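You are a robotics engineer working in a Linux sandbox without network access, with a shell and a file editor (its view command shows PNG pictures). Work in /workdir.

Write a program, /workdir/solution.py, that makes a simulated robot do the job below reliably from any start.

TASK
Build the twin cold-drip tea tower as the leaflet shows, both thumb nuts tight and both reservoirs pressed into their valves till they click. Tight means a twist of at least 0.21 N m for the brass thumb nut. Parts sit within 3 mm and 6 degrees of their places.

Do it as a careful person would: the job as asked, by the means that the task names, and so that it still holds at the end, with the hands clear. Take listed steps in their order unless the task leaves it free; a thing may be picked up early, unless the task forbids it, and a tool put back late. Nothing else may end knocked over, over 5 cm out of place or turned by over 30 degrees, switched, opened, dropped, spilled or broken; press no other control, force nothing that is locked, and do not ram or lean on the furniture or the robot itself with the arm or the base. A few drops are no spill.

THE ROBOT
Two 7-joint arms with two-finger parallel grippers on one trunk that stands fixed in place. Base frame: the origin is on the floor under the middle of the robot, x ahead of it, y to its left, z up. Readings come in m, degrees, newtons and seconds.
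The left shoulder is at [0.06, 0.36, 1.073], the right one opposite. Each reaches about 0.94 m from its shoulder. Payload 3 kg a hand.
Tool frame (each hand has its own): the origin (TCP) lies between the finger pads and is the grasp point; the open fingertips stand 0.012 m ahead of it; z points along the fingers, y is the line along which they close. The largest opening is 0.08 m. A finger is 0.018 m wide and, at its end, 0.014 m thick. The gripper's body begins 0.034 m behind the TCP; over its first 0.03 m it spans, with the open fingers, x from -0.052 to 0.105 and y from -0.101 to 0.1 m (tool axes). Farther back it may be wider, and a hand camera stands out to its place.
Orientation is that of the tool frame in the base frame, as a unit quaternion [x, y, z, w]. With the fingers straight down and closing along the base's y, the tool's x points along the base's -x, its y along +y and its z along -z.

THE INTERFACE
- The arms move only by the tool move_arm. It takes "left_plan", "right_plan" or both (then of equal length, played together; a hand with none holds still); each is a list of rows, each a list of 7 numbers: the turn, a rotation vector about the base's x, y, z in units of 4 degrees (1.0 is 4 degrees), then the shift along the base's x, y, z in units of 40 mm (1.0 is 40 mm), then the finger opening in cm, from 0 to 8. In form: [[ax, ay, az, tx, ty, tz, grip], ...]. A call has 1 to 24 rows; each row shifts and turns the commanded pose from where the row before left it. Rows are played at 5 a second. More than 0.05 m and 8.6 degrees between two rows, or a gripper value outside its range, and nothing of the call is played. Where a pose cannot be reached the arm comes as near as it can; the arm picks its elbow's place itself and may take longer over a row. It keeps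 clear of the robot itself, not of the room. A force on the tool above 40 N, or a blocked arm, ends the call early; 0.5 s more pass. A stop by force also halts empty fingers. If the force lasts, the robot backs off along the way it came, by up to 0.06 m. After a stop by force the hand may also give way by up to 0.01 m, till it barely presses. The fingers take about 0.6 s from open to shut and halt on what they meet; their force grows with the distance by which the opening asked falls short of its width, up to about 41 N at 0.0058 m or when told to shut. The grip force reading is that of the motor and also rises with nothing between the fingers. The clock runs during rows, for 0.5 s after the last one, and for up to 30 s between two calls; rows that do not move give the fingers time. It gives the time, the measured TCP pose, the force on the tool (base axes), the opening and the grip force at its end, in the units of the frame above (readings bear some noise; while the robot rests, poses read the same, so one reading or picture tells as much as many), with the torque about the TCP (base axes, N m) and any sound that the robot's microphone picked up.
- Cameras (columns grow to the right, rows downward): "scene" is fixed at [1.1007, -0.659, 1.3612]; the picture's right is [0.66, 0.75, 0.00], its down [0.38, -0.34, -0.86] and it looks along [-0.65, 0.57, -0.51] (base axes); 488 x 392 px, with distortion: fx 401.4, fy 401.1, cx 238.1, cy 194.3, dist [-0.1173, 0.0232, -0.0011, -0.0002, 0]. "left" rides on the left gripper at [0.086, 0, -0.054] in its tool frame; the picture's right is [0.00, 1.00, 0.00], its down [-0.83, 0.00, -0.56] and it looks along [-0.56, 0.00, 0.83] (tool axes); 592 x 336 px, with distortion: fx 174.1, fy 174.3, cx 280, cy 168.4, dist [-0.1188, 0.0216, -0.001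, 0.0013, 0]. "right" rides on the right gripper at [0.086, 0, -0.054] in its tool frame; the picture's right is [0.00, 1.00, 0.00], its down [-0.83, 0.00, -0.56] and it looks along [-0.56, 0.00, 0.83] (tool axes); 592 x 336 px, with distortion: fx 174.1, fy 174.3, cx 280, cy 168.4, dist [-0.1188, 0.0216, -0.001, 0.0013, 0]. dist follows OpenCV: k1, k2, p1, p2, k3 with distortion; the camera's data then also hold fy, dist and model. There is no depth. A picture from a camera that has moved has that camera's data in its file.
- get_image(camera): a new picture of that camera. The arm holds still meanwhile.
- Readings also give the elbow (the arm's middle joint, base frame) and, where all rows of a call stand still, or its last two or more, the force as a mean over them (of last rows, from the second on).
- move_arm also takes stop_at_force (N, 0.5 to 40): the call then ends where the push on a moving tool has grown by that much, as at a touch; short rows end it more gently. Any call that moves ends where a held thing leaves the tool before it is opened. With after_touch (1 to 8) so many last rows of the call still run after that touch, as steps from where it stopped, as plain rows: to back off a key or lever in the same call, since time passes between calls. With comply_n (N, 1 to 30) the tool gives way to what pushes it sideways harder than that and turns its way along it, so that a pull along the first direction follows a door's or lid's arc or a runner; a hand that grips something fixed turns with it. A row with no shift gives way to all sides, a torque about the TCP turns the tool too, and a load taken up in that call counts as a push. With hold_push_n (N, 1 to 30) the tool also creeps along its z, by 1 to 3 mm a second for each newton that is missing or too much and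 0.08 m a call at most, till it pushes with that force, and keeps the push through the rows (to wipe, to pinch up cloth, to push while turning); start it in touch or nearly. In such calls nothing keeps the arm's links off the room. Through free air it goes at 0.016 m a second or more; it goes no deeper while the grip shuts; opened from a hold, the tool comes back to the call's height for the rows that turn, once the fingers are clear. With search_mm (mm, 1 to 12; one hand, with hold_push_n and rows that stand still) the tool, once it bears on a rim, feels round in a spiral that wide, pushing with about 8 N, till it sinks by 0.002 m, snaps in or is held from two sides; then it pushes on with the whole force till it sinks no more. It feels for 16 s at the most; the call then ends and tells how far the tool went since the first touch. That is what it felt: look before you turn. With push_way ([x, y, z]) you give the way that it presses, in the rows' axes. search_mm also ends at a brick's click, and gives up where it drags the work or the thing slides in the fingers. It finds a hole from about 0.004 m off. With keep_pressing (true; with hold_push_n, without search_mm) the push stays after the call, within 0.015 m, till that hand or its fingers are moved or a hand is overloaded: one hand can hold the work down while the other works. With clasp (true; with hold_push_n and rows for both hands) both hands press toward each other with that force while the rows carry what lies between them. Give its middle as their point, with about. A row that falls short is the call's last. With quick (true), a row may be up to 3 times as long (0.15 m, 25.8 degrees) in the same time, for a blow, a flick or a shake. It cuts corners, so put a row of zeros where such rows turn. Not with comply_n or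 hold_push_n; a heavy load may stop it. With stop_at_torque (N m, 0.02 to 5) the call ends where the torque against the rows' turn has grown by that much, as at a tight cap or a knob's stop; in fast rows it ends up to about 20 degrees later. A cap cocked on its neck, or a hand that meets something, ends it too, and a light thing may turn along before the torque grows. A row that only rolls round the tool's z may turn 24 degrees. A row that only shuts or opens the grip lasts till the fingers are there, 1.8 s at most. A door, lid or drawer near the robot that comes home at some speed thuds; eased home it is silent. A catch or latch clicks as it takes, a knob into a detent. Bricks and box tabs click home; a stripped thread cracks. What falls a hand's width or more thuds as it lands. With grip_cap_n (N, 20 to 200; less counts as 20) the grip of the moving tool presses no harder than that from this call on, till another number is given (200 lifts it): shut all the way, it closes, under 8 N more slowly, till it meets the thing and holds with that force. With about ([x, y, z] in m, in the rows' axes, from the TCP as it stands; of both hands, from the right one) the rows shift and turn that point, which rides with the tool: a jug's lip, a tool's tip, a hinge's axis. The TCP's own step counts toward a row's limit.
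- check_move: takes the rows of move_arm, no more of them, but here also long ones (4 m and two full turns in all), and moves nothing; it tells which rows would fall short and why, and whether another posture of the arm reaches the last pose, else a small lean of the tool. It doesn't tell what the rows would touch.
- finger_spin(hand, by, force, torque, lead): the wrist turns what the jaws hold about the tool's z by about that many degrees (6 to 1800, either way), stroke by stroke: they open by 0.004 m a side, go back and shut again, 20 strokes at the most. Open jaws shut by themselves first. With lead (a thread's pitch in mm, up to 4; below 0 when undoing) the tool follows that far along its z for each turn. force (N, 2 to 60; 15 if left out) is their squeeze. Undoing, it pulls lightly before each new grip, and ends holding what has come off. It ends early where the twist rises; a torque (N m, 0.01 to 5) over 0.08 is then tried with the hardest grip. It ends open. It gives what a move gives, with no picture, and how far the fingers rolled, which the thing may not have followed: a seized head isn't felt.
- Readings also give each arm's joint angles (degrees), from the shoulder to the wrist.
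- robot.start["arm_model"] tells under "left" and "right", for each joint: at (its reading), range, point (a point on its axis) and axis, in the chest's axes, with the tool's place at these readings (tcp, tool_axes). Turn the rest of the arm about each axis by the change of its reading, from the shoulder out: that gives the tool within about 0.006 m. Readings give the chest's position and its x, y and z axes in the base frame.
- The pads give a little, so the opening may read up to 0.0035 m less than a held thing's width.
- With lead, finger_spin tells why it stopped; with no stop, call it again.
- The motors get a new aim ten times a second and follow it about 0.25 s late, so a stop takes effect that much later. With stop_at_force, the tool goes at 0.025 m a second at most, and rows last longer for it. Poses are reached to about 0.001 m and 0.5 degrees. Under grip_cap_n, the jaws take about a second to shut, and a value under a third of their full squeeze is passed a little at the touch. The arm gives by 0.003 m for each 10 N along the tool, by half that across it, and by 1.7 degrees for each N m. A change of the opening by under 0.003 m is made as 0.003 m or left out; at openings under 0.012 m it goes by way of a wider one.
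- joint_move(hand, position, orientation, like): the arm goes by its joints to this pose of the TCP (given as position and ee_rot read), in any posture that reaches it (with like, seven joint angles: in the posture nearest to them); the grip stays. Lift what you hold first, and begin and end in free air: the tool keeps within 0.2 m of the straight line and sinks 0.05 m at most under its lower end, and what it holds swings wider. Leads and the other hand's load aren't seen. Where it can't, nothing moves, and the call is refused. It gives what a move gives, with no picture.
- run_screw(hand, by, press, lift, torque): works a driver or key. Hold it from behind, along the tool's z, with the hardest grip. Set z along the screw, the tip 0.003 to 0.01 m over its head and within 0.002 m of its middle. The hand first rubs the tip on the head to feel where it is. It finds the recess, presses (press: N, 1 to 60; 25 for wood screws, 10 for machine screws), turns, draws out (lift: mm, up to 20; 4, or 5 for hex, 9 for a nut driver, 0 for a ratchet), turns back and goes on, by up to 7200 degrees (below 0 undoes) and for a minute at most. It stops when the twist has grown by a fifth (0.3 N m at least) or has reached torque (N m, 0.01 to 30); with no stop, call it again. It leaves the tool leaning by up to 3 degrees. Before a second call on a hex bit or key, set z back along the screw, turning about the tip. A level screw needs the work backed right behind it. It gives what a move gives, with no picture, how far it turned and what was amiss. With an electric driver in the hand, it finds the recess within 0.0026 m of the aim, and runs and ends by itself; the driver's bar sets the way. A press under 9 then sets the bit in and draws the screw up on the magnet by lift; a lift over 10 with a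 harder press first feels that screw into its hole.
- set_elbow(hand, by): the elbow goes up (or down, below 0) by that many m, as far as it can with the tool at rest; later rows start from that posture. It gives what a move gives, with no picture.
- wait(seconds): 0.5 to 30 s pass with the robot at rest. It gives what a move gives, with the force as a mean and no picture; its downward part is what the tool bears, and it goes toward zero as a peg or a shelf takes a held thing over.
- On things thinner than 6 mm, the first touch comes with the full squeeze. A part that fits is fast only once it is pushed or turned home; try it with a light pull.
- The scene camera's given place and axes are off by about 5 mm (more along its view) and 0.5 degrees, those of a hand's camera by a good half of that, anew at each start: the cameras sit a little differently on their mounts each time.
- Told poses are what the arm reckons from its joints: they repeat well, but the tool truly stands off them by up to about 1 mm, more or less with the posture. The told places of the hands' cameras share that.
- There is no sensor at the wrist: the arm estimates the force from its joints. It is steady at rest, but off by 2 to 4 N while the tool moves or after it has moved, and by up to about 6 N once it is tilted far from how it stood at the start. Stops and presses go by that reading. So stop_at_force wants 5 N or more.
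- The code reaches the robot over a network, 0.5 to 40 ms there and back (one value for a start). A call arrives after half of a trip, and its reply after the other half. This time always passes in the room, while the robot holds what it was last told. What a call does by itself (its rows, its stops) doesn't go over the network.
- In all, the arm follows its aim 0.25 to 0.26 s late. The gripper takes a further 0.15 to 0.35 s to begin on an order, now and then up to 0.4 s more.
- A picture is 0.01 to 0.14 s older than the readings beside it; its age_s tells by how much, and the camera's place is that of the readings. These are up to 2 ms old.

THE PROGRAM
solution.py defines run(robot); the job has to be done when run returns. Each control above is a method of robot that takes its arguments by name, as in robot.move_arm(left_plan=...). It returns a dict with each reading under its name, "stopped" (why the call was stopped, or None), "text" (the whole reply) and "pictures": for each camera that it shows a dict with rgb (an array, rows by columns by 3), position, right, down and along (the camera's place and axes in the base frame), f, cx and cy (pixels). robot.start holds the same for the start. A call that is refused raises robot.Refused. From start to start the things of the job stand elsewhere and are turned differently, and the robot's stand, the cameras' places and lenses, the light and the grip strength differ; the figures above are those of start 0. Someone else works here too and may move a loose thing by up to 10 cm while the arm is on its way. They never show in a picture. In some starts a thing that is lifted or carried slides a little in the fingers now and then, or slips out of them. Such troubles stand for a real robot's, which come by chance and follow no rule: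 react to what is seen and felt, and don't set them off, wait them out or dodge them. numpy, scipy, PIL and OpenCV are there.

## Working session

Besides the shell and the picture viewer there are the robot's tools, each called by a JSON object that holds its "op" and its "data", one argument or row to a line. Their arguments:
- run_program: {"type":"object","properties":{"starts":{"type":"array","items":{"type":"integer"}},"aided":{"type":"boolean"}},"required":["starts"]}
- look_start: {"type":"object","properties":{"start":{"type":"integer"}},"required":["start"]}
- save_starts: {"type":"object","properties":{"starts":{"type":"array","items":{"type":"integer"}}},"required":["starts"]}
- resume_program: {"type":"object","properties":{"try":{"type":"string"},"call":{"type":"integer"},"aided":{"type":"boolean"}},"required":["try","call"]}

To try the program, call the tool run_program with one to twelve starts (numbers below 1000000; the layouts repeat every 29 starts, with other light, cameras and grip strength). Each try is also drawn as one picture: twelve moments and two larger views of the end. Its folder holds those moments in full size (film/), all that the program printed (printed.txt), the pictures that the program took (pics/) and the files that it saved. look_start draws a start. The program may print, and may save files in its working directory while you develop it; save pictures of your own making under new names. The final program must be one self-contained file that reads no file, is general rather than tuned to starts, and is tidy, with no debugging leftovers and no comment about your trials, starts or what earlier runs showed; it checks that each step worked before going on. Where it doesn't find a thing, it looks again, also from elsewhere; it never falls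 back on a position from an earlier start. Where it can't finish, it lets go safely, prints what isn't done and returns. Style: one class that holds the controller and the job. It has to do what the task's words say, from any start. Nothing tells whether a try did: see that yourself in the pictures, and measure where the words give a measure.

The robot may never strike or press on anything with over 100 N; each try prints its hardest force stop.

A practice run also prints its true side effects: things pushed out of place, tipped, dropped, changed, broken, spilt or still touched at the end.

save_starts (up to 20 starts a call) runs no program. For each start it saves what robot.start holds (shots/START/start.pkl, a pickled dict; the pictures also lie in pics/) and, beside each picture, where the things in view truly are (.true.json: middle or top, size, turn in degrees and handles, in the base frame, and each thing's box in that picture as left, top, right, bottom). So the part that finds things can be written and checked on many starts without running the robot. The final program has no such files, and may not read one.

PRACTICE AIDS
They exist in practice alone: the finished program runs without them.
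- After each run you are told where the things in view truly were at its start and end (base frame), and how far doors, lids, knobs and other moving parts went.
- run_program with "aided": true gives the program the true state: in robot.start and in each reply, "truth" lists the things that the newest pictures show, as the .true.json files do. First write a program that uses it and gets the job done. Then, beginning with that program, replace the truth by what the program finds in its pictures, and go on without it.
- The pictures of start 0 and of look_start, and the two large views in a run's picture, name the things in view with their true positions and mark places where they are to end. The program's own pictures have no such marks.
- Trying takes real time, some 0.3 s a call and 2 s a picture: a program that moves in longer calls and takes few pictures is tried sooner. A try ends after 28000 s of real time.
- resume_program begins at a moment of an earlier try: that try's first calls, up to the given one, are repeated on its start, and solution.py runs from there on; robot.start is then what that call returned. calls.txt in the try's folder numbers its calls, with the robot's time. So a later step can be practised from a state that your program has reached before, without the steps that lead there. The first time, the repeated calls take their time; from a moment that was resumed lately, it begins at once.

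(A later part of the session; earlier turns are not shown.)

```bash
cd /workdir; sed -n 1,280p src/b_move.py
```

```text
class TeaTower:
    def __init__(self, robot):
        self.robot = robot
        self.reading = robot.start
        self.arms = {hand: self.make_arm(hand, side) for hand, side in zip(HANDS, (1, -1))}
        self.tower = None
        self.leaflet = None
        self.loose = []
        self.holders = []
        self.holes = []
        self.work_area = None
        self.misses = []
        self.bumps = []
        self.heard = []
        self.sweeps = 0
        self.seats = [Record(kind=kind, step=step, x=x, top=top, entry=entry, short=short, guide=guide,
                             filled=False, fast=not short, askew=None, doubted=False, tries=0)
                      for step, (kind, places, top, entry, short, guide) in enumerate(STEPS) for x in places]

    def make_arm(self, hand, side):
        arm = Record(hand=hand, side=side, held=None, parked=False, offsets=[], level=0.0,
                     shoulder=self.reading["chest position"] + np.array(self.reading["arm_model"][hand]["point"][1]),
                     p=np.array(self.reading[hand + "_position"]), opening=0.08,
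                     angles=angles_of(Rotation.from_quat(self.reading[hand + "_ee_rot"]).as_matrix(), 0),
                     mount=Record(p=CAMERA_PLACE.copy(), R=CAMERA_AXES.copy()))
        across, levels = np.linspace(-0.092, 0.092, 19), np.linspace(-0.1, -0.044, 6)
        shell = np.vstack([beads([-1, 1], across, levels, 0.01), beads([0], across, levels[-1:], 0.01),
                           beads([0], across[[0, -1]], levels[:-1], 0.01)])
        middle, back = 1 - np.abs(shell[:, 1]) / 0.092, np.minimum((-0.034 - shell[:, 2]) / 0.055, 1)
        shell[:, 0] *= 0.009 + 0.003 * middle + (0.005 + 0.006 * middle) * back
        around = np.arange(20) * np.pi / 10
        arm.body = np.vstack([
            shell,
            beads([-0.048, -0.04], np.linspace(-0.012, 0.012, 5), np.linspace(-0.076, -0.044, 5), 0.005),
            [[0.092, 0, -0.064, 0.021]], np.linspace([0.03, 0, -0.1, 0.008], [0.08, 0, -0.07, 0.008], 6),
            [[0.035 * np.cos(a), 0.035 * np.sin(a), z, 0.011] for a in around for z in (-0.116, -0.135, -0.155)],
            *(np.linspace([0.032 * x, 0, z, 0.016], [0.017 * x, 0.085 * side, z, 0.016], 9)
              for x in (-1, 1) for z in (-0.119, -0.141)),
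            beads([0], [0.085 * side], [-0.119, -0.141], 0.016),
            beads([-0.01, 0.01], np.linspace(-0.04, -0.09, 6) * side, [-0.11], 0.01)])
        return arm

    # ------------------------------------------------------------------ moving

    def rows(self, arm, position=None, angles=None, step=0.045):
        """The rows of a straight move from where the arm was last sent."""
        position = arm.p if position is None else np.array(position, float)
        angles = arm.angles if angles is None else np.array(angles, float)
        count = int(max(1, np.ceil(np.linalg.norm(position - arm.p) / step),
                        np.ceil(np.linalg.norm(angles - arm.angles) / 8)))
        axes = attitude(np.linspace(arm.angles, angles, count + 1))
        turns = Rotation.from_matrix(axes[1:] @ axes[:-1].transpose(0, 2, 1)).as_rotvec(degrees=True)
        shift = (position - arm.p) / count
        arm.p, arm.angles = position, angles
        return [[*map(float, np.r_[vector / 4, shift / 0.04]), 100 * arm.opening] for vector in turns]

    def note(self, reply):
        self.reading = reply
        if reply.get("heard"):
            self.heard.append(str(reply["heard"]))

    def play(self, plans, rest=0, **options):
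        """Plays each hand's rows, then rest rows that stand still. Returns why it was stopped, or None."""
        length = max(map(len, plans.values())) + rest
        for first in range(0, length, 24):
            chunk = {hand + "_plan": (rows + [[0.0] * 6 + [100 * self.arms[hand].opening]] * length)[
                first:min(first + 24, length)] for hand, rows in plans.items()}
            starts = {hand: self.told_position(self.arms[hand]) for hand in plans}
            self.note(self.robot.move_arm(**chunk, **options))
            stopped = self.reading["stopped"]
            if stopped:
                for hand in plans:
                    self.resync(self.arms[hand])
                    if "blocked" in stopped:
                        self.back_off(self.arms[hand], starts[hand])
                return stopped
        return None

    def back_off(self, arm, start):
        way = start - arm.p
        rows = self.rows(arm, arm.p + way * min(1.0, 0.06 / (np.linalg.norm(way) + 1e-6)), step=0.015)
        self.note(self.robot.move_arm(**{arm.hand + "_plan": rows}))

    def told_position(self, arm):
        return np.array(self.reading[arm.hand + "_position"]) - (np.mean(arm.offsets, 0) if arm.offsets else 0)

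    def told_angles(self, arm, axes=None):
        """The tool's angles; the joints tell how far round the wrist is wound."""
        joints = self.reading[arm.hand + "_joint angles"]
        axes = Rotation.from_quat(self.reading[arm.hand + "_ee_rot"]).as_matrix() if axes is None else axes
        return angles_of(axes, arm.side * (joints[6] - joints[0] - joints[2]))

    def resync(self, arm):
        """Takes over the measured pose where it differs from the expected one by more than its noise."""
        position, angles = self.told_position(arm), self.told_angles(arm)
        arm.p = position if np.linalg.norm((position - arm.p)[:2]) > 0.003 else np.r_[arm.p[:2], position[2]]
        if np.abs(angles - arm.angles).max() > 2:
            arm.angles = angles

    def move(self, arm, rows, rest=0, **options):
        """Plays rows that should meet nothing."""
        self.check(arm, self.play({arm.hand: rows}, rest, **options))
        if (np.linalg.norm(self.told_position(arm) - arm.p) > 0.015
                or np.abs(self.told_angles(arm) - arm.angles).max() > 8):
            self.resync(arm)
            self.check(arm, "it fell short")

    def check(self, arm, stopped):
        if stopped and arm.held and "left the tool" in stopped:
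            self.lose(arm)
        if stopped:
            self.bumps.append(Record(hand=arm.hand, p=arm.p, angles=arm.angles))
            raise Setback(f"the {arm.hand} arm's move ended early ({stopped})")

    def lose(self, arm):
        part, arm.held = arm.held.part, None
        self.loose.append(part)
        raise Setback(f"the {part.kind} slipped out of the fingers")

    def go(self, arm, position=None, angles=None, step=0.045, rest=0):
        """A straight move through free air."""
        self.move(arm, self.rows(arm, position, angles, step), rest)

    def set_fingers(self, arm, opening):
        arm.opening = float(np.clip(opening, 0, 0.08))
        self.play({arm.hand: []}, 3)
        return self.reading[arm.hand + "_grip_width"]

    def look(self, arm):
        """A picture from the resting arm; it also tells exactly where the tool stands."""
        picture = self.robot.get_image(camera=arm.hand)["pictures"][arm.hand]
        view = self.make_view(arm.hand, picture, self.reading[arm.hand + "_grip_width"])
        arm.offsets.append(self.reading[arm.hand + "_position"] - view.p)
        arm.p, arm.angles = view.p.copy(), self.told_angles(arm, view.R)
        if arm.held:
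            view.load = self.solids_of(arm.held.kind, carried(view, arm.held.grip))
        return view

    def travel_height(self, arm, angles):
        """The height of the tool at which it and its load pass over everything."""
        tool = Record(p=np.zeros(3), R=attitude(angles))
        spheres = self.hand_spheres(arm, 0.08)
        hang = (spheres[:, 3] - spheres[:, :3] @ tool.R[2]).max()
        if arm.held:
            hang = max(hang, *(-solid[8] for solid in self.solids_of(arm.held.kind, carried(tool, arm.held.grip))))
        return max([ROD_TOP + 0.01] + [seat.top for seat in self.seats if seat.filled]) + 0.025 + hang

    def within_reach(self, arm, position, angles):
        """This position, drawn toward the shoulder as far as the arm needs, or ahead as far as the elbow does."""
        position, axes = np.array(position, float), attitude(angles)
        while self.wrist(arm, position, axes).elbow[1] > ELBOW_Y and position[0] < 0.55:
            position[0] += 0.005
        while self.wrist(arm, position, axes).stretch > 0.7145:
            position[:2] += 0.005 * (arm.shoulder - position)[:2]
        return position

    def bent_rows(self, arm, start, end, angles, step=0.04):
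        """Rows along the line from start to end, bent where it leaves the arm's reach."""
        count = int(max(np.linalg.norm(end - start) / step, np.linalg.norm(angles - arm.angles) / 7.8)) + 1
        stations = zip(np.linspace(start, end, count + 1)[1:], np.linspace(arm.angles, angles, count + 1)[1:])
        return [row for place, turned in stations
                for row in self.rows(arm, self.within_reach(arm, place, turned), turned)]

    def travel(self, arm, position, angles):
        """Goes to a pose from above, by way of a height that clears everything."""
        other = self.arms[HANDS[arm.hand == "left"]]
        if not other.parked:
            self.park(other)
        arm.parked = False
        height = max(self.travel_height(arm, arm.angles), self.travel_height(arm, angles))
        self.rise(arm, height)
        above = np.r_[position[:2], max(height, position[2])]
        descent = above[2] - position[2] > 0.001
        self.cross(arm, above, angles, 0 if descent else 3)
        if descent:
            self.untwist(arm)
            self.descend(arm, position, angles)

    def cross(self, arm, position, angles, rest=0):
        """Moves high above the table; the left arm goes in stages, between which its elbow is kept off the wall."""
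        span = max(np.linalg.norm(position - arm.p) / 0.16, np.linalg.norm(angles - arm.angles) / 60)
        count = int(span) + 1 if arm.hand == "left" else 1
        stages = zip(np.linspace(arm.p, position, count + 1)[1:], np.linspace(arm.angles, angles, count + 1)[1:])
        for number, (place, turned) in enumerate(stages, 1):
            self.move(arm, self.bent_rows(arm, arm.p, place, turned), rest * (number == count))
            if number < count:
                self.untwist(arm)

    def descend(self, arm, position, angles):
        """Goes down to a pose: briskly while there is room all round, then under a force guard."""
        obstacles, roomy, axes = self.obstacles(), np.array(position, float), attitude(angles)
        opening = max(arm.opening, self.reading[arm.hand + "_grip_width"])
        while roomy[2] < arm.p[2] - 0.01 and self.gaps(arm, roomy, axes, opening, obstacles, []).min() < 0.012:
            roomy[2] += 0.01
        tight = roomy[2] > position[2]
        self.move(arm, self.bent_rows(arm, arm.p, roomy, angles, 0.035), 0 if tight else 3)
        if tight:
            self.move(arm, self.bent_rows(arm, roomy, position, angles, 0.005), 2, stop_at_force=10)

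    def rise(self, arm, height):
        if arm.p[2] < height - 0.003:
            self.move(arm, self.bent_rows(arm, arm.p, np.r_[arm.p[:2], height], arm.angles))

    def untwist(self, arm):
        """Undoes the twist that the upper arm gathers from move to move and that would swing the elbow out."""
        joints, axes = list(self.reading[arm.hand + "_joint angles"]), attitude(arm.angles)
        if abs(joints[2]) > 18 or self.reading[arm.hand + "_elbow"][1] > ELBOW_Y + 0.01:
            reach = self.wrist(arm, arm.p, axes).centre - arm.shoulder
            joints[0], joints[2] = float(-arm.side * np.degrees(np.arctan2(reach[1], reach[0]))), 0.0
            self.note(self.robot.joint_move(hand=arm.hand, position=arm.p.tolist(), like=joints,
                                            orientation=Rotation.from_matrix(axes).as_quat().tolist()))

    def park(self, arm):
        self.rise(arm, self.travel_height(arm, arm.angles))
        self.cross(arm, PARKED[arm.hand], np.zeros(3))
        self.untwist(arm)
        arm.parked = True

    # ------------------------------------------------------------------ keeping clear

    @staticmethod
    def wrist(arm, position, axes):
        """Where the wrist and the elbow stand for a tool pose, with the elbow up."""
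        down = axes[:, 2]
        forearm = outward = (position - 0.207 * down - arm.shoulder) * (1, 1, 0)
        for _ in range(3):
            out = forearm + 0.8 * outward / np.linalg.norm(outward)
            out = out - down * (out @ down)
            out /= np.linalg.norm(out)
            centre = position - 0.207 * down - 0.088 * out
            stretch = np.linalg.norm(centre - arm.shoulder)
            line = (centre - arm.shoulder) / stretch
            lift = (UP - line * line[2]) / np.hypot(*line[:2])
            bend = np.arccos(min(1.0, (stretch ** 2 + 0.3928 ** 2 - 0.3266 ** 2) / (2 * stretch * 0.3928)))
            forearm = line * np.cos(bend + 0.2116) - lift * np.sin(bend + 0.2116)
        return Record(centre=centre, out=out, left=np.cross(out, down), forearm=forearm, stretch=stretch,
                      elbow=centre - 0.3928 * (line * np.cos(bend) - lift * np.sin(bend)))

    @staticmethod
    def hand_spheres(arm, opening):
        fingers = [beads([-0.005, 0.005], side * (opening / 2 + np.array(ys)), zs, 0.005) for side in (-1, 1)
                   for ys, zs in (((0.005, 0.011), (0.007, -0.002)), ((0.016,), (-0.011,)), ((0.022,), (-0.02, -0.03)))]
        return np.vstack([arm.body] + fingers)

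    def solids_of(self, kind, pose):
        solids, yaw, axis = [], heading(pose), pose.R[:, 2]
        for radius, top, bottom in KINDS[kind].solids:
            if fallen(pose):
                middle, half = pose.p - axis * (top + bottom) / 2, (bottom - top) / 2
                long, high = np.array([[half, radius], [radius, half]]) @ (np.hypot(*axis[:2]), abs(axis[2]))
                solids.append(column(middle, middle[2] + high, 0, (long, radius), yaw, middle[2] - high))
            else:
                half = (0.13, 0.026) if kind == "shelf" else (0.0, 0.0)
                solids.append(column(pose.p, pose.p[2] - top, radius, half, yaw, pose.p[2] - bottom))
        return solids

    def seat_pose(self, seat):
        place = self.tower.p + self.tower.R[:, 0] * seat.x
        return placed([*place[:2], seat.top], heading(self.tower))

    def tower_solids(self, without=()):
        """The tower as built so far, but for the parts in these seats."""
        solids = [column(self.tower.p, BASE_TOP - 0.001, 0, (0.135, 0.055), heading(self.tower))]
        for side in (-1, 1):
            rod = self.tower.p + self.tower.R[:, 0] * side * ROD_X
            solids += [column(rod, ROD_TOP, 0.004), column(rod, 0.851, 0.0086)]
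        return solids + [solid for seat in self.seats if seat.filled and all(seat is not other for other in without)
                         for solid in self.solids_of(seat.kind, self.seat_pose(seat))]

    def loose_solids(self, *without):
        return [solid for part in self.loose if all(part is not other for other in without)
                for solid in self.solids_of(part.kind, part.pose)]

    def obstacles(self, *without):
        foot, behind, yaw = self.leaflet.p, self.leaflet.R[:, 1], heading(self.leaflet)
        sheet = column(foot, TABLE, 0, (0.22, SHEET[0]), yaw, slope=SHEET[1] / SHEET[0])
        wall = column(foot + behind * 0.72, 2.0, 0, (1.0, 0.5), yaw)
        return [sheet, wall] + self.tower_solids() + self.loose_solids(*without) + self.holders

    def gaps(self, arm, position, axes, opening, obstacles, own):
```

```bash
cd /workdir; cat src/c_see.py
```

```text
    # ------------------------------------------------------------------ pictures

    def make_view(self, hand, picture, gap):
        """A picture with the pose that the tool had, which the camera's data give without noise."""
        u, _, vt = np.linalg.svd(np.c_[picture["right"], picture["down"], picture["along"]])
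        axes = u @ vt @ CAMERA_AXES.T
        view = Record(hand=hand, R=axes, p=np.array(picture["position"]) - axes @ CAMERA_PLACE,
                      image=np.asarray(picture["rgb"], np.float32), shares=None, load=[], dist=picture["dist"],
                      lens=(picture["f"], picture.get("fy", picture["f"]), picture["cx"], picture["cy"]))
        view.free = np.zeros(view.image.shape[:2], np.uint8)
        view.free[3:-3, 3:-3] = 1
        mount = self.arms[hand].mount
        boxes = [((-0.034, 0.034), (y, y + 0.052), (-0.05, -0.033)) for y in (-0.104, -0.052, 0, 0.052)]
        for side in (-1, 1):
            boxes.append(((-0.01, 0.01), side * (gap / 2 + np.array([0, 0.016])), (-0.008, 0.0135)))
            boxes.append(((-0.012, 0.012), side * (gap / 2 + np.array([0.004, 0.029])), (-0.036, -0.006)))
        for box in boxes:
            corners = np.array(np.meshgrid(*box)).reshape(3, -1).T
            pixels = self.pixels(view, (corners - mount.p) @ mount.R)
            hull = cv2.convexHull(np.round(pixels).astype(np.int32))
            cv2.fillConvexPoly(view.free, hull, 0)
        view.free = cv2.erode(view.free, np.ones((3, 3), np.uint8))
        return view

    def camera(self, view):
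        mount = self.arms[view.hand].mount
        return Record(p=view.p + view.R @ mount.p, R=view.R @ mount.R)

    @staticmethod
    def pixels(view, rays):
        """Where points given in the camera's axes lie in the picture."""
        depth = np.maximum(rays[..., 2], np.hypot(rays[..., 0], rays[..., 1]) / 3 + 1e-6)
        x, y = rays[..., 0] / depth, rays[..., 1] / depth
        k1, k2, p1, p2, k3 = view.dist
        r2 = x * x + y * y
        k = 1 + r2 * (k1 + r2 * (k2 + r2 * k3))
        return np.stack([view.lens[0] * (x * k + 2 * p1 * x * y + p2 * (r2 + 2 * x * x)) + view.lens[2],
                         view.lens[1] * (y * k + p1 * (r2 + 2 * y * y) + 2 * p2 * x * y) + view.lens[3]], -1)

    def project(self, view, points):
        camera = self.camera(view)
        return self.pixels(view, (points - camera.p) @ camera.R)

    @staticmethod
    def sample(image, pixels, how=cv2.INTER_LINEAR):
        return cv2.remap(image, np.atleast_3d(pixels).reshape(len(pixels), -1, 2).astype(np.float32), None, how)

    def colour_shares(self, view):
        """For each named colour, how likely each pixel is to have it."""
        if view.shares is None:
            logs = np.log(cv2.GaussianBlur(view.image, (0, 0), 0.6) + 8)
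            features = np.dstack([logs[..., 1], logs[..., 0] - logs[..., 1], logs[..., 2] - logs[..., 1]])
            on_table = self.project(view, np.mgrid[0.27:0.95:0.01, -0.26:0.3:0.01, TABLE:TABLE + 1].T.reshape(-1, 3))
            seen = self.sample(features, on_table)[self.sample(view.free, on_table, cv2.INTER_NEAREST) > 0]
            table = np.median(seen, 0)
            for _ in range(3):
                table = np.median(seen[np.argsort((np.abs(seen - table) / [5, 1, 1.5]).max(1))[:len(seen) // 2]], 0)
            likely = {name: np.exp(-0.5 * (((features - table - np.float32(mean)) / np.float32(spread)) ** 2).sum(2))
                      for name, (mean, spread) in COLOURS.items()}
            total = sum(likely.values()) + 0.02
            view.shares = {name: (value / total).astype(np.float16) for name, value in likely.items()}
        return view.shares

    # ------------------------------------------------------------------ finding parts

    def candidates(self, model, views, count, solids=(), known=()):
        """The known poses and the places on the table whose colours fit the model best, as (score, pose)."""
        step = 0.002
        grid = np.moveaxis(np.mgrid[0.16:1.02:step, -0.34:0.48:step].astype(np.float32), 0, -1)
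        layers = {}
        for probe in model.probes:
            if (probe.colours, probe.z) in layers:
                continue
            points = np.dstack([grid, np.full(grid.shape[:2], model.top + probe.z, np.float32)])
            total, weights = 0.0, 1e-3
            for view in views:
                pixels, eye = self.project(view, points), self.camera(view).p
                share = sum(self.colour_shares(view)[name].astype(np.float32) for name in probe.colours.split())
                steep = (eye[2] - points[..., 2]) / np.linalg.norm(points - eye, axis=2)
                weight = self.sample(view.free, pixels, cv2.INTER_NEAREST) * steep ** 3
                total, weights = total + weight * self.sample(share, pixels), weights + weight
            layers[probe.colours, probe.z] = (total / weights).astype(np.float32)
        best, best_yaw = np.zeros(grid.shape[:2]), np.zeros(grid.shape[:2])
        for yaw in getattr(model, "yaws", [0]):
            score = 1.0
            for probe in model.probes:
                cells = np.round(probe.points @ placed(UP, yaw).R[:2, :2].T / step).astype(int)
                size = np.abs(cells).max(0)
                kernel = np.zeros(2 * size + 1, np.float32)
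                np.add.at(kernel, tuple((cells + size).T), 1 / len(cells))
                share = cv2.filter2D(layers[probe.colours, probe.z], -1, kernel, borderType=cv2.BORDER_CONSTANT)
                score = score * np.clip(share if probe.wanted else 1 - share, 0.02, 1)
            best_yaw[score > best] = yaw
            best = np.maximum(best, score)
        if solids:
            best[distances(np.dstack([grid, np.zeros(best.shape)]), solids).min(2) < 0.004] = 0
        found = [(1.5 * best[np.linalg.norm(grid - pose.p[:2], axis=2) < 0.006].max(initial=0), pose) for pose in known]
        for _ in range(count):
            cell = np.unravel_index(best.argmax(), best.shape)
            pose = placed([*grid[cell], model.top], best_yaw[cell])
            found.append((best[cell], pose))
            half_length, radius = getattr(model, "room", (0.0, 0.03))
            along, across = np.abs((grid - grid[cell]) @ pose.R[:2, :2]).transpose(2, 0, 1)
            best[np.hypot(np.maximum(along - half_length, 0), across) < radius] = 0
        return found

    # ------------------------------------------------------------------ fitting outlines

    @staticmethod
    def outline_points(outline, eye):
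        """Points on an outline as seen from eye, with their tangents, outward normals and element numbers."""
        rows = []
        for number, element in enumerate(outline):
            sight = eye - element.at
            if sight[2] > getattr(element, "steepest", np.inf) * (np.hypot(*sight[:2]) + 1e-6):
                continue
            if element.form == "dots":
                points, along, outward = element.points, element.along, element.outward
            elif element.form == "line":
                span = element.b - element.a
                count = int(np.clip(80 * np.linalg.norm(span) / np.linalg.norm(sight - element.a - span / 2), 4, 70))
                points = element.a + np.outer((np.arange(count) + 0.5) / count, span)
                along, outward = np.tile(span, (count, 1)), np.tile(element.a + element.b, (count, 1))
            elif element.form == "ring":
                count = int(np.clip(550 * element.r / np.linalg.norm(sight), 10, 120))
                angles = np.arange(count) * 2 * np.pi / count
                outward = np.c_[np.cos(angles), np.sin(angles), 0 * angles]
                near = outward @ sight > element.r
                outward = outward[{"all": near | True, "near": near, "far": ~near,
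                                   "top": near | (sight[2] > 0), "bottom": near | (sight[2] < 0)}[element.half]]
                points, along = element.r * outward, np.cross(UP, outward)
            else:
                away = np.hypot(*sight[:2])
                if away < 1.5 * element.r:
                    continue
                subtended = np.arctan2(away, sight[2] - element.height) - np.arctan2(away, sight[2])
                count = int(np.clip(87 * subtended, 1, 50))
                angles = np.arctan2(sight[1], sight[0]) + np.repeat([-1, 1], count) * np.arccos(element.r / away)
                outward = np.c_[np.cos(angles), np.sin(angles), 0 * angles]
                heights = (np.arange(count) + 0.5) / count * element.height
                points, along = element.r * outward + np.outer(np.tile(heights, 2), UP), np.tile(UP, (2 * count, 1))
            rows.append(np.c_[points + element.at, along, outward, np.full(len(points), number)])
        rows = np.vstack(rows)
        return rows[:, :3], rows[:, 3:6], rows[:, 6:9], rows[:, 9].astype(int)

    def visible_outline(self, view, outline, pose, solids):
        """The outline's points in the part's frame that this view shows, with their normals in the picture."""
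        eye = self.camera(view).p
        local, along, outward, number = self.outline_points(outline, (eye - pose.p) @ pose.R)
        points = local @ pose.R.T + pose.p
        pixels = self.project(view, points)
        normal = (self.project(view, points + 1e-4 * along @ pose.R.T) - pixels)[:, ::-1] * (1, -1)
        normal /= np.linalg.norm(normal, axis=1)[:, None] + 1e-12
        normal *= np.sign(((self.project(view, points + 1e-4 * outward @ pose.R.T) - pixels) * normal).sum(1))[:, None]
        seen = self.sample(view.free, pixels, cv2.INTER_NEAREST)[:, 0] > 0
        rays = points[:, None] + (eye - points)[:, None] * np.linspace(0.03, 0.9, 60)[:, None]
        for columns, margin in ((solids, -0.0015), (view.load, 0.0015)):
            if columns and seen.any():
                seen[seen] = distances(rays[seen], columns, True).min((1, 2)) > margin
        shade = np.array([element.shade for element in outline])[number]
        return Record(view=view, local=local[seen], normal=normal[seen], number=number[seen], shade=shade[seen])

    def contrast(self, track, pixels, offsets):
        """The colour step across each outline point, moved along its normal by each of the offsets."""
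        along = track.normal[:, None, ::-1] * (0.8, -0.8)
        spots = pixels[:, None] + offsets[:, None] * track.normal[:, None]
        step = sum(sign * self.sample(track.view.image, spots - sign * 0.5 * track.normal[:, None] + k * along,
                                      cv2.INTER_CUBIC) for sign in (1, -1) for k in (-1, 0, 1)) / 3
        return np.linalg.norm(step, axis=2) * (track.shade[:, None] * step.sum(2) >= 0)

    def nearest_edges(self, track, pixels, reach):
        """How far along its normal each point's edge lies, in pixels, and how strong that edge is."""
        offsets = np.arange(-reach - 0.5, reach + 0.51, 0.25)
        step = self.contrast(track, pixels, offsets)
        peaks = (step[:, 1:-1] >= step[:, :-2]) & (step[:, 1:-1] > step[:, 2:])
        worth = peaks * np.sqrt(step[:, 1:-1]) * np.exp(-0.5 * (offsets[1:-1] / reach) ** 2)
        best, rows = worth.argmax(1) + 1, np.arange(len(step))
        a, b, c = (step[rows, best + k] for k in (-1, 0, 1))
        between = np.clip(0.125 * (a - c) / np.minimum(a - 2 * b + c, -1e-6), -0.125, 0.125)
        return offsets[best] + between, b * peaks.any(1)

    def best_shift(self, tracks, pose, search):
        """Of these shifts of the part, the one that lays its outline on the strongest edges."""
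        score, turns = np.zeros(len(search)), Rotation.from_rotvec(search[:, 3:]).as_matrix()
        for track in tracks:
            points = np.einsum("hij,pj->phi", turns, track.local @ pose.R.T, optimize=True) + search[:, :3] + pose.p
            pixels = self.project(track.view, points)
            across, down = (self.sample(cv2.Sobel(track.view.image, -1, *order, scale=0.125), pixels)
                            for order in ((1, 0), (0, 1)))
            step = across * np.float32(track.normal[:, :1, None]) + down * np.float32(track.normal[:, 1:, None])
            step = np.linalg.norm(step, axis=2) * (track.shade[:, None] * step.sum(2) <= 0)
            score += (step / (step + 9) * self.sample(track.view.free, pixels, cv2.INTER_NEAREST)).sum(0)
        return search[score.argmax()]

    def fit(self, outline, views, guess, spread, solids=(), search=None, calibrate=None):
        """Fits an outline to the views. spread is how far the pose may be off the guess (3 shifts, 3 turns).

        search holds shifts to try first. With calibrate (six such spreads) the camera mounts are fitted too.
        The result's quality is the share of the visible outline that lies on an edge; support is its length.
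        """
        pose = Record(p=guess.p.copy(), R=guess.R.copy(), quality=0.0, support=0, shown=0,
                      growth=np.zeros(len(outline)))
        hands = sorted({view.hand for view in views}) if calibrate else []
        spreads = np.r_[spread, np.tile(calibrate or [], len(hands))].reshape(-1, 6) * np.repeat([1, np.pi / 180], 3)
        spreads = np.r_[spreads.ravel(), [0.1 if element.form == "dots" else 0.4 for element in outline]]
        state = np.zeros(len(spreads))
        for stage, reach in enumerate((5, 4, 3, 2, 1.5, 1.5) if calibrate else (2.5, 2, 1.5, 1.25, 1.25)):
            if stage in (0, 2):
                tracks = [self.visible_outline(view, outline, pose, solids) for view in views]
                tracks = [track for track in tracks if len(track.local) > 3]
                if not tracks:
                    return pose
            if stage == 0 and search is not None:
                state[:6] = self.best_shift(tracks, pose, search)
                pose.p, pose.R = pose.p + state[:3], turn(state[3:6]) @ pose.R
            rows, errors, strengths, cells = [], [], [], []
            for number, track in enumerate(tracks):
                view, points = track.view, track.local @ pose.R.T + pose.p
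                pixels = self.project(view, points)
                growth = state[-len(outline):][track.number]
                error, strength = self.nearest_edges(track, pixels + growth[:, None] * track.normal, reach)
                slope = ((self.project(view, points[:, None] + 1e-5 * np.eye(3)) - pixels[:, None])
                         * track.normal[:, None]).sum(2) / 1e-5
                blocks = [slope, np.cross(points - pose.p, slope)]
                for hand in hands:
                    blocks += [-(hand == view.hand) * block @ view.R
                               for block in (slope, np.cross(points - self.camera(view).p, slope))]
                rows.append(np.hstack(blocks + [np.eye(len(outline))[track.number]]))
                errors.append(error)
                strengths.append(strength)
                cells.append(pixels // 2 @ (1, 1000) + 1e6 * number)
            rows, errors, strengths = np.vstack(rows), np.concatenate(errors), np.concatenate(strengths)
            change = np.zeros(len(state))
            for _ in range(4):
                left = errors - rows @ change
                weights = strengths ** 2 / (strengths ** 2 + 80) / (1 + (left / (0.35 * reach)) ** 2) ** 2 / 0.7 ** 2
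                information = rows.T @ (weights[:, None] * rows) + np.diag(spreads ** -2.0)
                change = np.linalg.solve(information, rows.T @ (weights * errors) - state / spreads ** 2)
            state += change
            pose.p, pose.R = pose.p + change[:3], turn(change[3:6]) @ pose.R
            for k, hand in enumerate(hands, 1):
                mount = self.arms[hand].mount
                mount.p, mount.R = mount.p + change[6 * k:6 * k + 3], turn(change[6 * k + 3:6 * k + 6]) @ mount.R
        on_edge = (np.abs(left) < 0.5) & (strengths > 5)
        pose.quality, pose.shown = on_edge.mean(), len(on_edge)
        pose.support = len(set(np.concatenate(cells)[on_edge]))
        pose.growth = state[-len(outline):]
        return pose

    def imprint(self, view, outline, pose):
        """The edges that the picture really shows of a part, as an outline by which to know it again."""
        track = self.visible_outline(view, outline, pose, ())
        points, growth = track.local @ pose.R.T + pose.p, pose.growth[track.number]
        pixels, axes = self.project(view, points), self.camera(view).R[:, :2]
        error, strength = self.nearest_edges(track, pixels + growth[:, None] * track.normal, 1.25)
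        outward, along = track.normal @ axes.T, track.normal[:, ::-1] * (1, -1) @ axes.T
        scale = ((self.project(view, points + 1e-5 * outward) - pixels) * track.normal).sum(1) / 1e-5
        points += outward * ((growth + error) / scale)[:, None] - pose.p
        points, along, outward = (rows[strength > 4] @ pose.R for rows in (points, along, outward))
        return [Record(form="dots", at=np.zeros(3), points=points, along=along, outward=outward, shade=0)]
```

```bash
cd /workdir; sed -n 1,300p src/d_job.py
```

```text
    # ------------------------------------------------------------------ surveying

    def sweep(self):
        """Pictures of the whole table from both hands; each new sweep looks from a little elsewhere."""
        for arm in self.arms.values():
            if self.sweeps:
                self.park(arm)
        ahead, apart = ((0.0, 0.165), (0.04, 0.19), (-0.02, 0.15))[self.sweeps % 3]
        self.sweeps += 1
        views = []
        for x, tilt in ((0.37, 24), (0.44, 0), (0.55, 0), (0.66, 0), (0.77, 0)):
            plans, angles = {}, np.array([0.0, tilt, 0.0])
            for hand, arm in self.arms.items():
                arm.opening, arm.parked = 0.08, False
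                place = (x + ahead, apart * arm.side - 0.005, max(1.06, self.travel_height(arm, angles)))
                plans[hand] = self.rows(arm, self.within_reach(arm, place, angles), angles)
            if self.play(plans, 3):
                raise Setback(f"looking round ended early ({self.reading['stopped']})")
            views += [self.look(arm) for arm in self.arms.values()]
        return views

    def calibrate(self, views):
        """Finds the tower's base, and from views all round it, how each camera really sits on its hand."""
        model = KINDS["base"]
        self.tower = self.candidates(KINDS["base"], views, 1)[0][1]
        for hand, arm in self.arms.items():
            own = [view for view in views if view.hand == hand]
            arm.mount = Record(p=CAMERA_PLACE.copy(), R=CAMERA_AXES.copy())
            for yaw, tilt, back in ((45, -15, 0.05), (90, 0, 0.04), (135, 25, -0.09), (180, 0, 0.09)):
                yaw = -arm.side * yaw
                place = np.r_[self.tower.p[:2], 1.08] - back * placed(UP, yaw).R[:, 0]
                self.travel(arm, place, np.array([yaw, tilt, 0.0]))
                own.append(self.look(arm))
            pose = self.fit(model.outline[:4], own, self.tower, [0.02, 0.02, 0.0005, 0.05, 0.05, 5],
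                            search=shifts(0.012, 0.012, 0, 0.002), calibrate=[0.002] * 3 + [0.2] * 3)
            pose = self.fit(model.outline, own, pose, [0.02, 0.02, 0.0007, 0.1, 0.1, 5],
                            calibrate=[0.003] * 3 + [0.35] * 3)
            if pose.quality < 0.55:
                raise Setback("the tower's base was not found")
            self.tower = placed([*pose.p[:2], BASE_TOP], heading(pose))

    def locate(self, kind, views, guess, reach, solids=()):
        """Fits a part that stands or lies near guess."""
        search, spread = shifts(reach, reach, 0, 0.001), [0.01, 0.01, 0.001, 0.1, 0.1, 0.1]
        if kind == "shelf":
            search = np.vstack([shifts(reach, reach, 0, 0.002) + np.eye(6)[2] * (top - guess.p[2])
                                for top in (KINDS[kind].top, TABLE + KINDS[kind].solids[0][2])])
            spread = [0.01, 0.01, 0.01, 0.3, 0.3, 3]
        elif fallen(guess):
            lever = guess.R[:, 2] * KINDS[kind].solids[-1][2] / 2
            search = shifts(reach, reach, 0, 0.002, np.outer([-5, 0, 5], UP), lever)
            spread = [0.01, 0.01, 0.002, 2, 2, 8]
        return self.fit(outline_of(kind, guess), views, guess, spread, solids, search)

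    def nearest_views(self, views, point, count):
        showing = [view for view in views
                   if self.sample(view.free, self.project(view, point[None]), cv2.INTER_NEAREST).all()]
        return sorted(showing, key=lambda view: np.linalg.norm(
            self.camera(view).p - 0.08 * view.R[:, 0] - point))[:count]

    def survey(self):
        """Finds the tower and all parts that are still to be fitted."""
        views = self.sweep()
        if self.leaflet is None:
            self.calibrate(views)
            guess = self.candidates(KINDS["leaflet"], views, 1)[0][1]
            self.leaflet = self.fit(KINDS["leaflet"].outline, views, guess, [0.05, 0.01, 0.001, 0.5, 0.1, 3],
                                    search=shifts(0.02, 0.01, 0, 0.002))
        else:
            self.find_tower(views, [pose for _, pose in self.candidates(KINDS["base"], views, 3)])
        for view in views:
            self.hide_tower(view)
        for seat in self.seats:
            seat.filled &= not seat.doubted
        known, self.loose = self.loose, []
        for kind in dict.fromkeys(seat.kind for seat in reversed(self.seats) if not seat.filled):
            self.loose += self.find_parts(kind, views, [part.pose for part in known if part.kind == kind])
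        for part in sorted(self.loose, key=lambda part: part.quality):
            if part.kind in FALLEN and part.quality < PLAIN and known:
                self.find_fallen(part, views)
            part.detours = sum(other.detours for other in known if np.linalg.norm(other.pose.p - part.pose.p) < 0.01)
        for seat in self.seats:
            if seat.doubted:
                self.settle_doubt(seat)
        if self.work_area is None:
            corners = [part.pose.p[:2] + (x, 0) for part in self.loose for x in (0, 0.2)]
            self.work_area = cv2.convexHull(np.float32(corners))
            self.note_holders()

    def settle_doubt(self, seat):
        """A part that was not seen in its seat counts as fitted unless it clearly shows on the table."""
        weakest = min((part for part in self.loose if part.kind == seat.kind), key=lambda part: part.quality)
        seat.doubted, seat.filled = False, bool(weakest.quality < 0.55)
        if seat.filled:
            self.loose = [part for part in self.loose if part is not weakest]
        else:
            seat.askew = None

    def hide_tower(self, view):
        """Leaves the parts already on the tower out of a picture."""
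        around = np.arange(16) * np.pi / 8
        for seat in (seat for seat in self.seats if seat.filled):
            for x, y, c, s, hx, hy, radius, *heights, _ in self.solids_of(seat.kind, self.seat_pose(seat)):
                rim = np.sign(np.cos(around + 0.1)) * hx + 1j * np.sign(np.sin(around + 0.1)) * hy
                rim = x + 1j * y + (c + 1j * s) * (rim + radius * np.exp(1j * around))
                points = np.vstack([np.c_[rim.real, rim.imag, np.full(16, z)] for z in heights])
                cv2.fillConvexPoly(view.free, cv2.convexHull(np.round(self.project(view, points)).astype(np.int32)), 0)

    def explained(self):
        """The places that the tower, the leaflet and the parts plainly seen take up."""
        return [column(self.tower.p, 1, 0, (0.135, 0.055), heading(self.tower)),
                column(self.leaflet.p + self.leaflet.R[:, 1] * 0.2, 1, 0, (1, 0.2), heading(self.leaflet))
                ] + self.loose_solids(*(part for part in self.loose if part.quality < PLAIN and not fallen(part.pose)))

    def sighting(self, kind, views, guess, reach):
        """A part fitted near guess; it counts for less where the fingers have sought it in vain."""
        pose = self.locate(kind, self.nearest_views(views, guess.p, 4), guess, reach)
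        misses = sum(name == kind and np.linalg.norm(place - pose.p) < 0.01 for name, place in self.misses)
        return Record(kind=kind, pose=settled(pose), quality=pose.quality * 0.75 ** misses, detours=0, weighed=-1)

    def find_parts(self, kind, views, known):
        """As many upright parts of this kind as are still needed: those that fit best in colour and outline."""
        guesses = self.candidates(KINDS[kind], views, 6, self.explained(), [pose for pose in known if not fallen(pose)])
        found, parts = [(colour, self.sighting(kind, views, guess, 0.008)) for colour, guess in guesses], []
        for _, part in sorted(found, key=lambda pair: -pair[0] * pair[1].quality ** 3):
            if all(np.hypot(*(part.pose.p - other.pose.p)[:2]) > 0.015 for other in parts):
                parts.append(part)
        return parts[:sum(seat.kind == kind and not seat.filled for seat in self.seats)]

    def find_fallen(self, part, views):
        """Gives a faintly seen part a new pose where one of its kind is better seen lying on its side."""
        (lean, height, colours), solids = FALLEN[part.kind], KINDS[part.kind].solids
        radius, top, bottom = max(solids)
        depth, half, beyond = (top + bottom) / 2, max(0.45 * (bottom - top), 0.003), solids[-1][2] * 0.8
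        model = Record(top=TABLE + height - depth * np.cos(np.radians(lean)), yaws=range(0, 180, 10), room=(0.0, 0.015),
                       probes=[strip(colours, 0, -half, half, -0.7 * radius, 0.7 * radius),
                               disc(colours, 0, beyond, beyond + 0.003, False)])
        near, right = self.work_area.min((0, 1)) - 1.04
        off_table, found = [column((near, 0), 1, 0, (1, 1)), column((0.5, right), 1, 0, (1, 1))], []
        for _, middle in self.candidates(model, views, 6, self.explained() + self.holders + off_table):
            for yaw in range(0, 360, 180 if half > 2 * radius else 15):
                guess = placed(middle.p, heading(middle) + yaw, lean)
                guess.p += depth * guess.R[:, 2]
                found.append(self.sighting(part.kind, views, guess, 0.008))
        best = max(found, key=lambda other: other.quality ** 2 * self.colour_along(other, views, colours))
        if best.quality > max(1.4 * part.quality, 0.42):
            part.pose, part.quality = best.pose, best.quality

    def colour_along(self, part, views, colours):
        """The share of a fallen part's axis that shows these colours."""
        depths = np.linspace(0.003, KINDS[part.kind].solids[-1][2] - 0.003, 20)
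        axis, views = part.pose.p - np.outer(depths, part.pose.R[:, 2]), self.nearest_views(views, part.pose.p, 3)
        return sum(self.sample(np.float32(self.colour_shares(view)[name]), self.project(view, axis)).mean()
                   for view in views for name in colours.split()) / 3

    def note_holders(self):
        """Notes the blocks in which the valves and brew glasses stand, the reservoirs' rings and the shelves' rests."""
        places = {kind: [part.pose.p for part in self.loose if part.kind == kind] for kind in KINDS}
        self.holes = [Record(p=place - KINDS[kind].solids[0][2] * UP, radius=KINDS[kind].solids[1][0])
                      for kind in IN_HOLDERS for place in places[kind]]
        self.holders = [column(place, 0.757, 0.031) for place in places["reservoir"]]
        self.holders += [column(part.pose.p, 0.752, 0, (0.09, 0.05), heading(part.pose))
                         for part in self.loose if part.kind == "shelf" and part.pose.p[2] > 0.761]
        for glass in places["brew glass"]:
            valve = min(places["valve"], key=lambda place: abs(np.hypot(*(place - glass)[:2]) - 0.09))
            yaw = np.degrees(np.arctan2(*(valve - glass)[1::-1]))
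            self.holders.append(column((valve + glass) / 2, 0.777, 0, (0.0725, 0.025), yaw))

    # ------------------------------------------------------------------ taking and setting down

    def feel(self, arm, rows, force):
        """Plays the rows under a force guard; tells whether a touch ended them early."""
        stopped = self.play({arm.hand: rows}, stop_at_force=force)
        if stopped and "force on the tool" not in stopped:
            self.check(arm, stopped)
        return bool(stopped)

    def lower(self, arm, height, step, force=6):
        """Goes straight down (or up) to this height; tells whether a touch ended the move early."""
        return self.feel(arm, self.rows(arm, [*arm.p[:2], height], step=step), force)

    def is_there(self, part, view, solids):
        """False where the picture shows the part's place well, and the part is not in it."""
        pose = self.fit(outline_of(part.kind, part.pose), [view], part.pose, [0.001] * 3 + [0.1, 0.1, 0.3], solids)
        return pose.shown < 25 or pose.quality > 0.3

    def approach(self, plan, solids):
        """Looks at the part from close by and brings the open fingers down around it."""
        arm, part, views = plan.arm, plan.part, []
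        yaw, first = plan.take_yaw, heading(part.pose)
        arm.opening = plan.grasp.opening
        position, angles = self.tool_pose(part.kind, part.pose, plan.grasp, yaw, True)
        for lift, reach in ((0.14, 0.01), (0.04, 0.004)):
            place = self.within_reach(arm, position + lift * UP, angles)
            (self.descend if views else self.travel)(arm, place, angles)
            views.append(self.look(arm))
            pose = self.locate(part.kind, views, part.pose, reach, solids)
            found = Record(kind=part.kind, pose=settled(pose))
            if pose.quality < 0.3 or not self.is_there(found, views[-1], solids):
                self.misses.append((part.kind, part.pose.p))
                raise Setback(f"the {part.kind} is not where it was")
            part.pose = found.pose
            turned = (heading(part.pose) - first + 180) % 360 - 180
            position, angles = self.tool_pose(part.kind, part.pose, plan.grasp, yaw + turned, True)
        self.go(arm, position + 0.03 * UP, angles)
        if self.lower(arm, position[2], 0.005) and arm.p[2] > position[2] + 0.003:
            self.check(arm, f"it met something on its way to the {part.kind}")
        if not (self.is_there(part, self.look(arm), solids) or fallen(part.pose)):
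            raise Setback(f"the {part.kind} is not between the fingers")

    def take(self, plan):
        """Grips a loose part and lifts it clear of its place."""
        self.grip(plan, self.tower_solids() + self.loose_solids(plan.part))
        self.lift(plan.arm, 0.035)

    def grip(self, plan, solids):
        """Closes the fingers on the part and notes how it sits between them."""
        arm, part = plan.arm, plan.part
        self.approach(plan, solids)
        width = self.set_fingers(arm, 0)
        if abs(width - KINDS[part.kind].width) > 0.004:
            self.set_fingers(arm, plan.grasp.opening)
            self.misses.append((part.kind, part.pose.p))
            raise Setback(f"the fingers closed on {width * 1000:.0f} mm instead of a {part.kind}")
        arm.held = self.measure_grip(arm, part, self.look(arm), plan.take_yaw)
        self.loose = [other for other in self.loose if other is not part]

    def measure_grip(self, arm, part, view, yaw):
        """The part's pose in the tool's frame, and its imprint in the hand's camera."""
        axes = placed(UP, arm.angles[0], lean_toward(part.pose, arm.angles[0])).R
        grip = Record(p=(part.pose.p - view.p) @ view.R * (1, 0, 1), R=view.R.T @ axes)
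        outline = outline_of(part.kind, part.pose)
        unsteady = part.kind == "shelf" or fallen(part.pose)
        spread = [0.002, 0.002, 0.002, 2, 1, 1] if unsteady else [0.0007, 0.001, 0.0005, 0.2, 0.2, 0.2]
        grip = self.fit(outline, [self.in_tool(view)], grip, spread)
        return Record(kind=part.kind, part=part, yaw=yaw, grip=grip,
                      imprint=self.imprint(self.in_tool(view), outline, grip))

    def lift(self, arm, height):
        if self.lower(arm, arm.p[2] + height, 0.005, 15):
            raise Setback(f"the {arm.held.kind} is stuck in its place")
        self.check_hold(arm)

    @staticmethod
    def in_tool(view):
        """The same picture, with the tool's frame for the room's."""
        return Record(**{**vars(view), "p": np.zeros(3), "R": np.eye(3), "load": []})

    def check_hold(self, arm):
        if abs(self.reading[arm.hand + "_grip_width"] - KINDS[arm.held.kind].width) > 0.004:
            self.lose(arm)

    def check_grip(self, arm, view):
        """Makes sure that the part is still held, and follows it where it has slid between the fingers."""
        self.check_hold(arm)
        held, views = arm.held, [self.in_tool(view)]
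        if held.kind == "shelf":
            held.grip = self.follow_shelf(held.grip, views)
        else:
            still = self.fit(held.imprint, views, held.grip, [1e-4] * 3 + [0.05] * 3)
            slid = self.fit(held.imprint, views, held.grip, [0.005, 0.0002, 0.005, 0.1, 8, 0.1], (),
                            shifts(0.006, 0, 0.01, 0.001, np.outer(range(-14, 15), (0, 1, 0))))
            doubt = max(1.0, np.linalg.norm(slid.p - held.grip.p) / 0.007)
            if slid.support > 1.15 * doubt * still.support + 3:
                held.grip = slid
        view.load = self.solids_of(held.kind, carried(view, held.grip))

    def follow_shelf(self, grip, views):
        """How a shelf now sits in the fingers: it may have swung about them, or settled square to their pads."""
        outline, spread = KINDS["shelf"].outline, [0.005, 0.002, 0.005, 2, 8, 1]
        squaring = turn(np.cross(grip.R[:, 1], (0, 1, 0)))
        fits = [self.fit(outline, views, grip, [1e-4] * 3 + [0.05] * 3), self.fit(outline, views, grip, spread)]
        for guess in (grip, Record(p=squaring @ grip.p * (1, 0, 1), R=squaring @ grip.R)):
            for middle in range(-24, 25, 12):
                swung = turn([0, np.radians(middle), 0])
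                start = Record(p=swung @ guess.p, R=swung @ guess.R)
                search = shifts(0.006, 0, 0.01, 0.002, np.outer(range(-6, 7), (0, 1, 0)), start.p)
                fits.append(self.fit(outline, views, start, spread, (), search))
        return max(fits, key=lambda pose: pose.support * pose.quality ** 2
                   * np.exp(-Rotation.from_matrix(pose.R @ grip.R.T).magnitude()))

    @staticmethod
    def holding_pose(arm, goal, yaw, lift=0.0):
        """The tool's pose that brings the held part to goal, or lift above it, at about this yaw."""
        grip = arm.held.grip
        level = angles_of(placed(UP, 0, lean_toward(goal, yaw)).R @ grip.R.T, 0)
        angles = np.array([yaw, *level[1:]])
        if arm.held.kind == "shelf" or fallen(goal):
            angles[0] += (heading(goal) + level[0] - yaw + 90) % 180 - 90
        return goal.p + UP * lift - attitude(angles) @ grip.p, angles

    def thread(self, arm, goal, yaw, ledge):
        """Works a shelf past a ledge on both rods by small circles and swings as it sinks."""
        thickness = KINDS["shelf"].solids[0][2]
        above = ledge + thickness + 0.0015 - goal.p[2]
        for radius in (0.0013, 0.0018, 0.001, 0.0024, 0.0015):
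            self.feel(arm, self.rows(arm, *self.holding_pose(arm, goal, yaw, above), step=0.002), 12)
            rows = []
            for k in range(1, 25):
                along, aside = radius * (k < 24) * np.array([np.cos(k * np.pi / 4), np.sin(k * np.pi / 4)])
```

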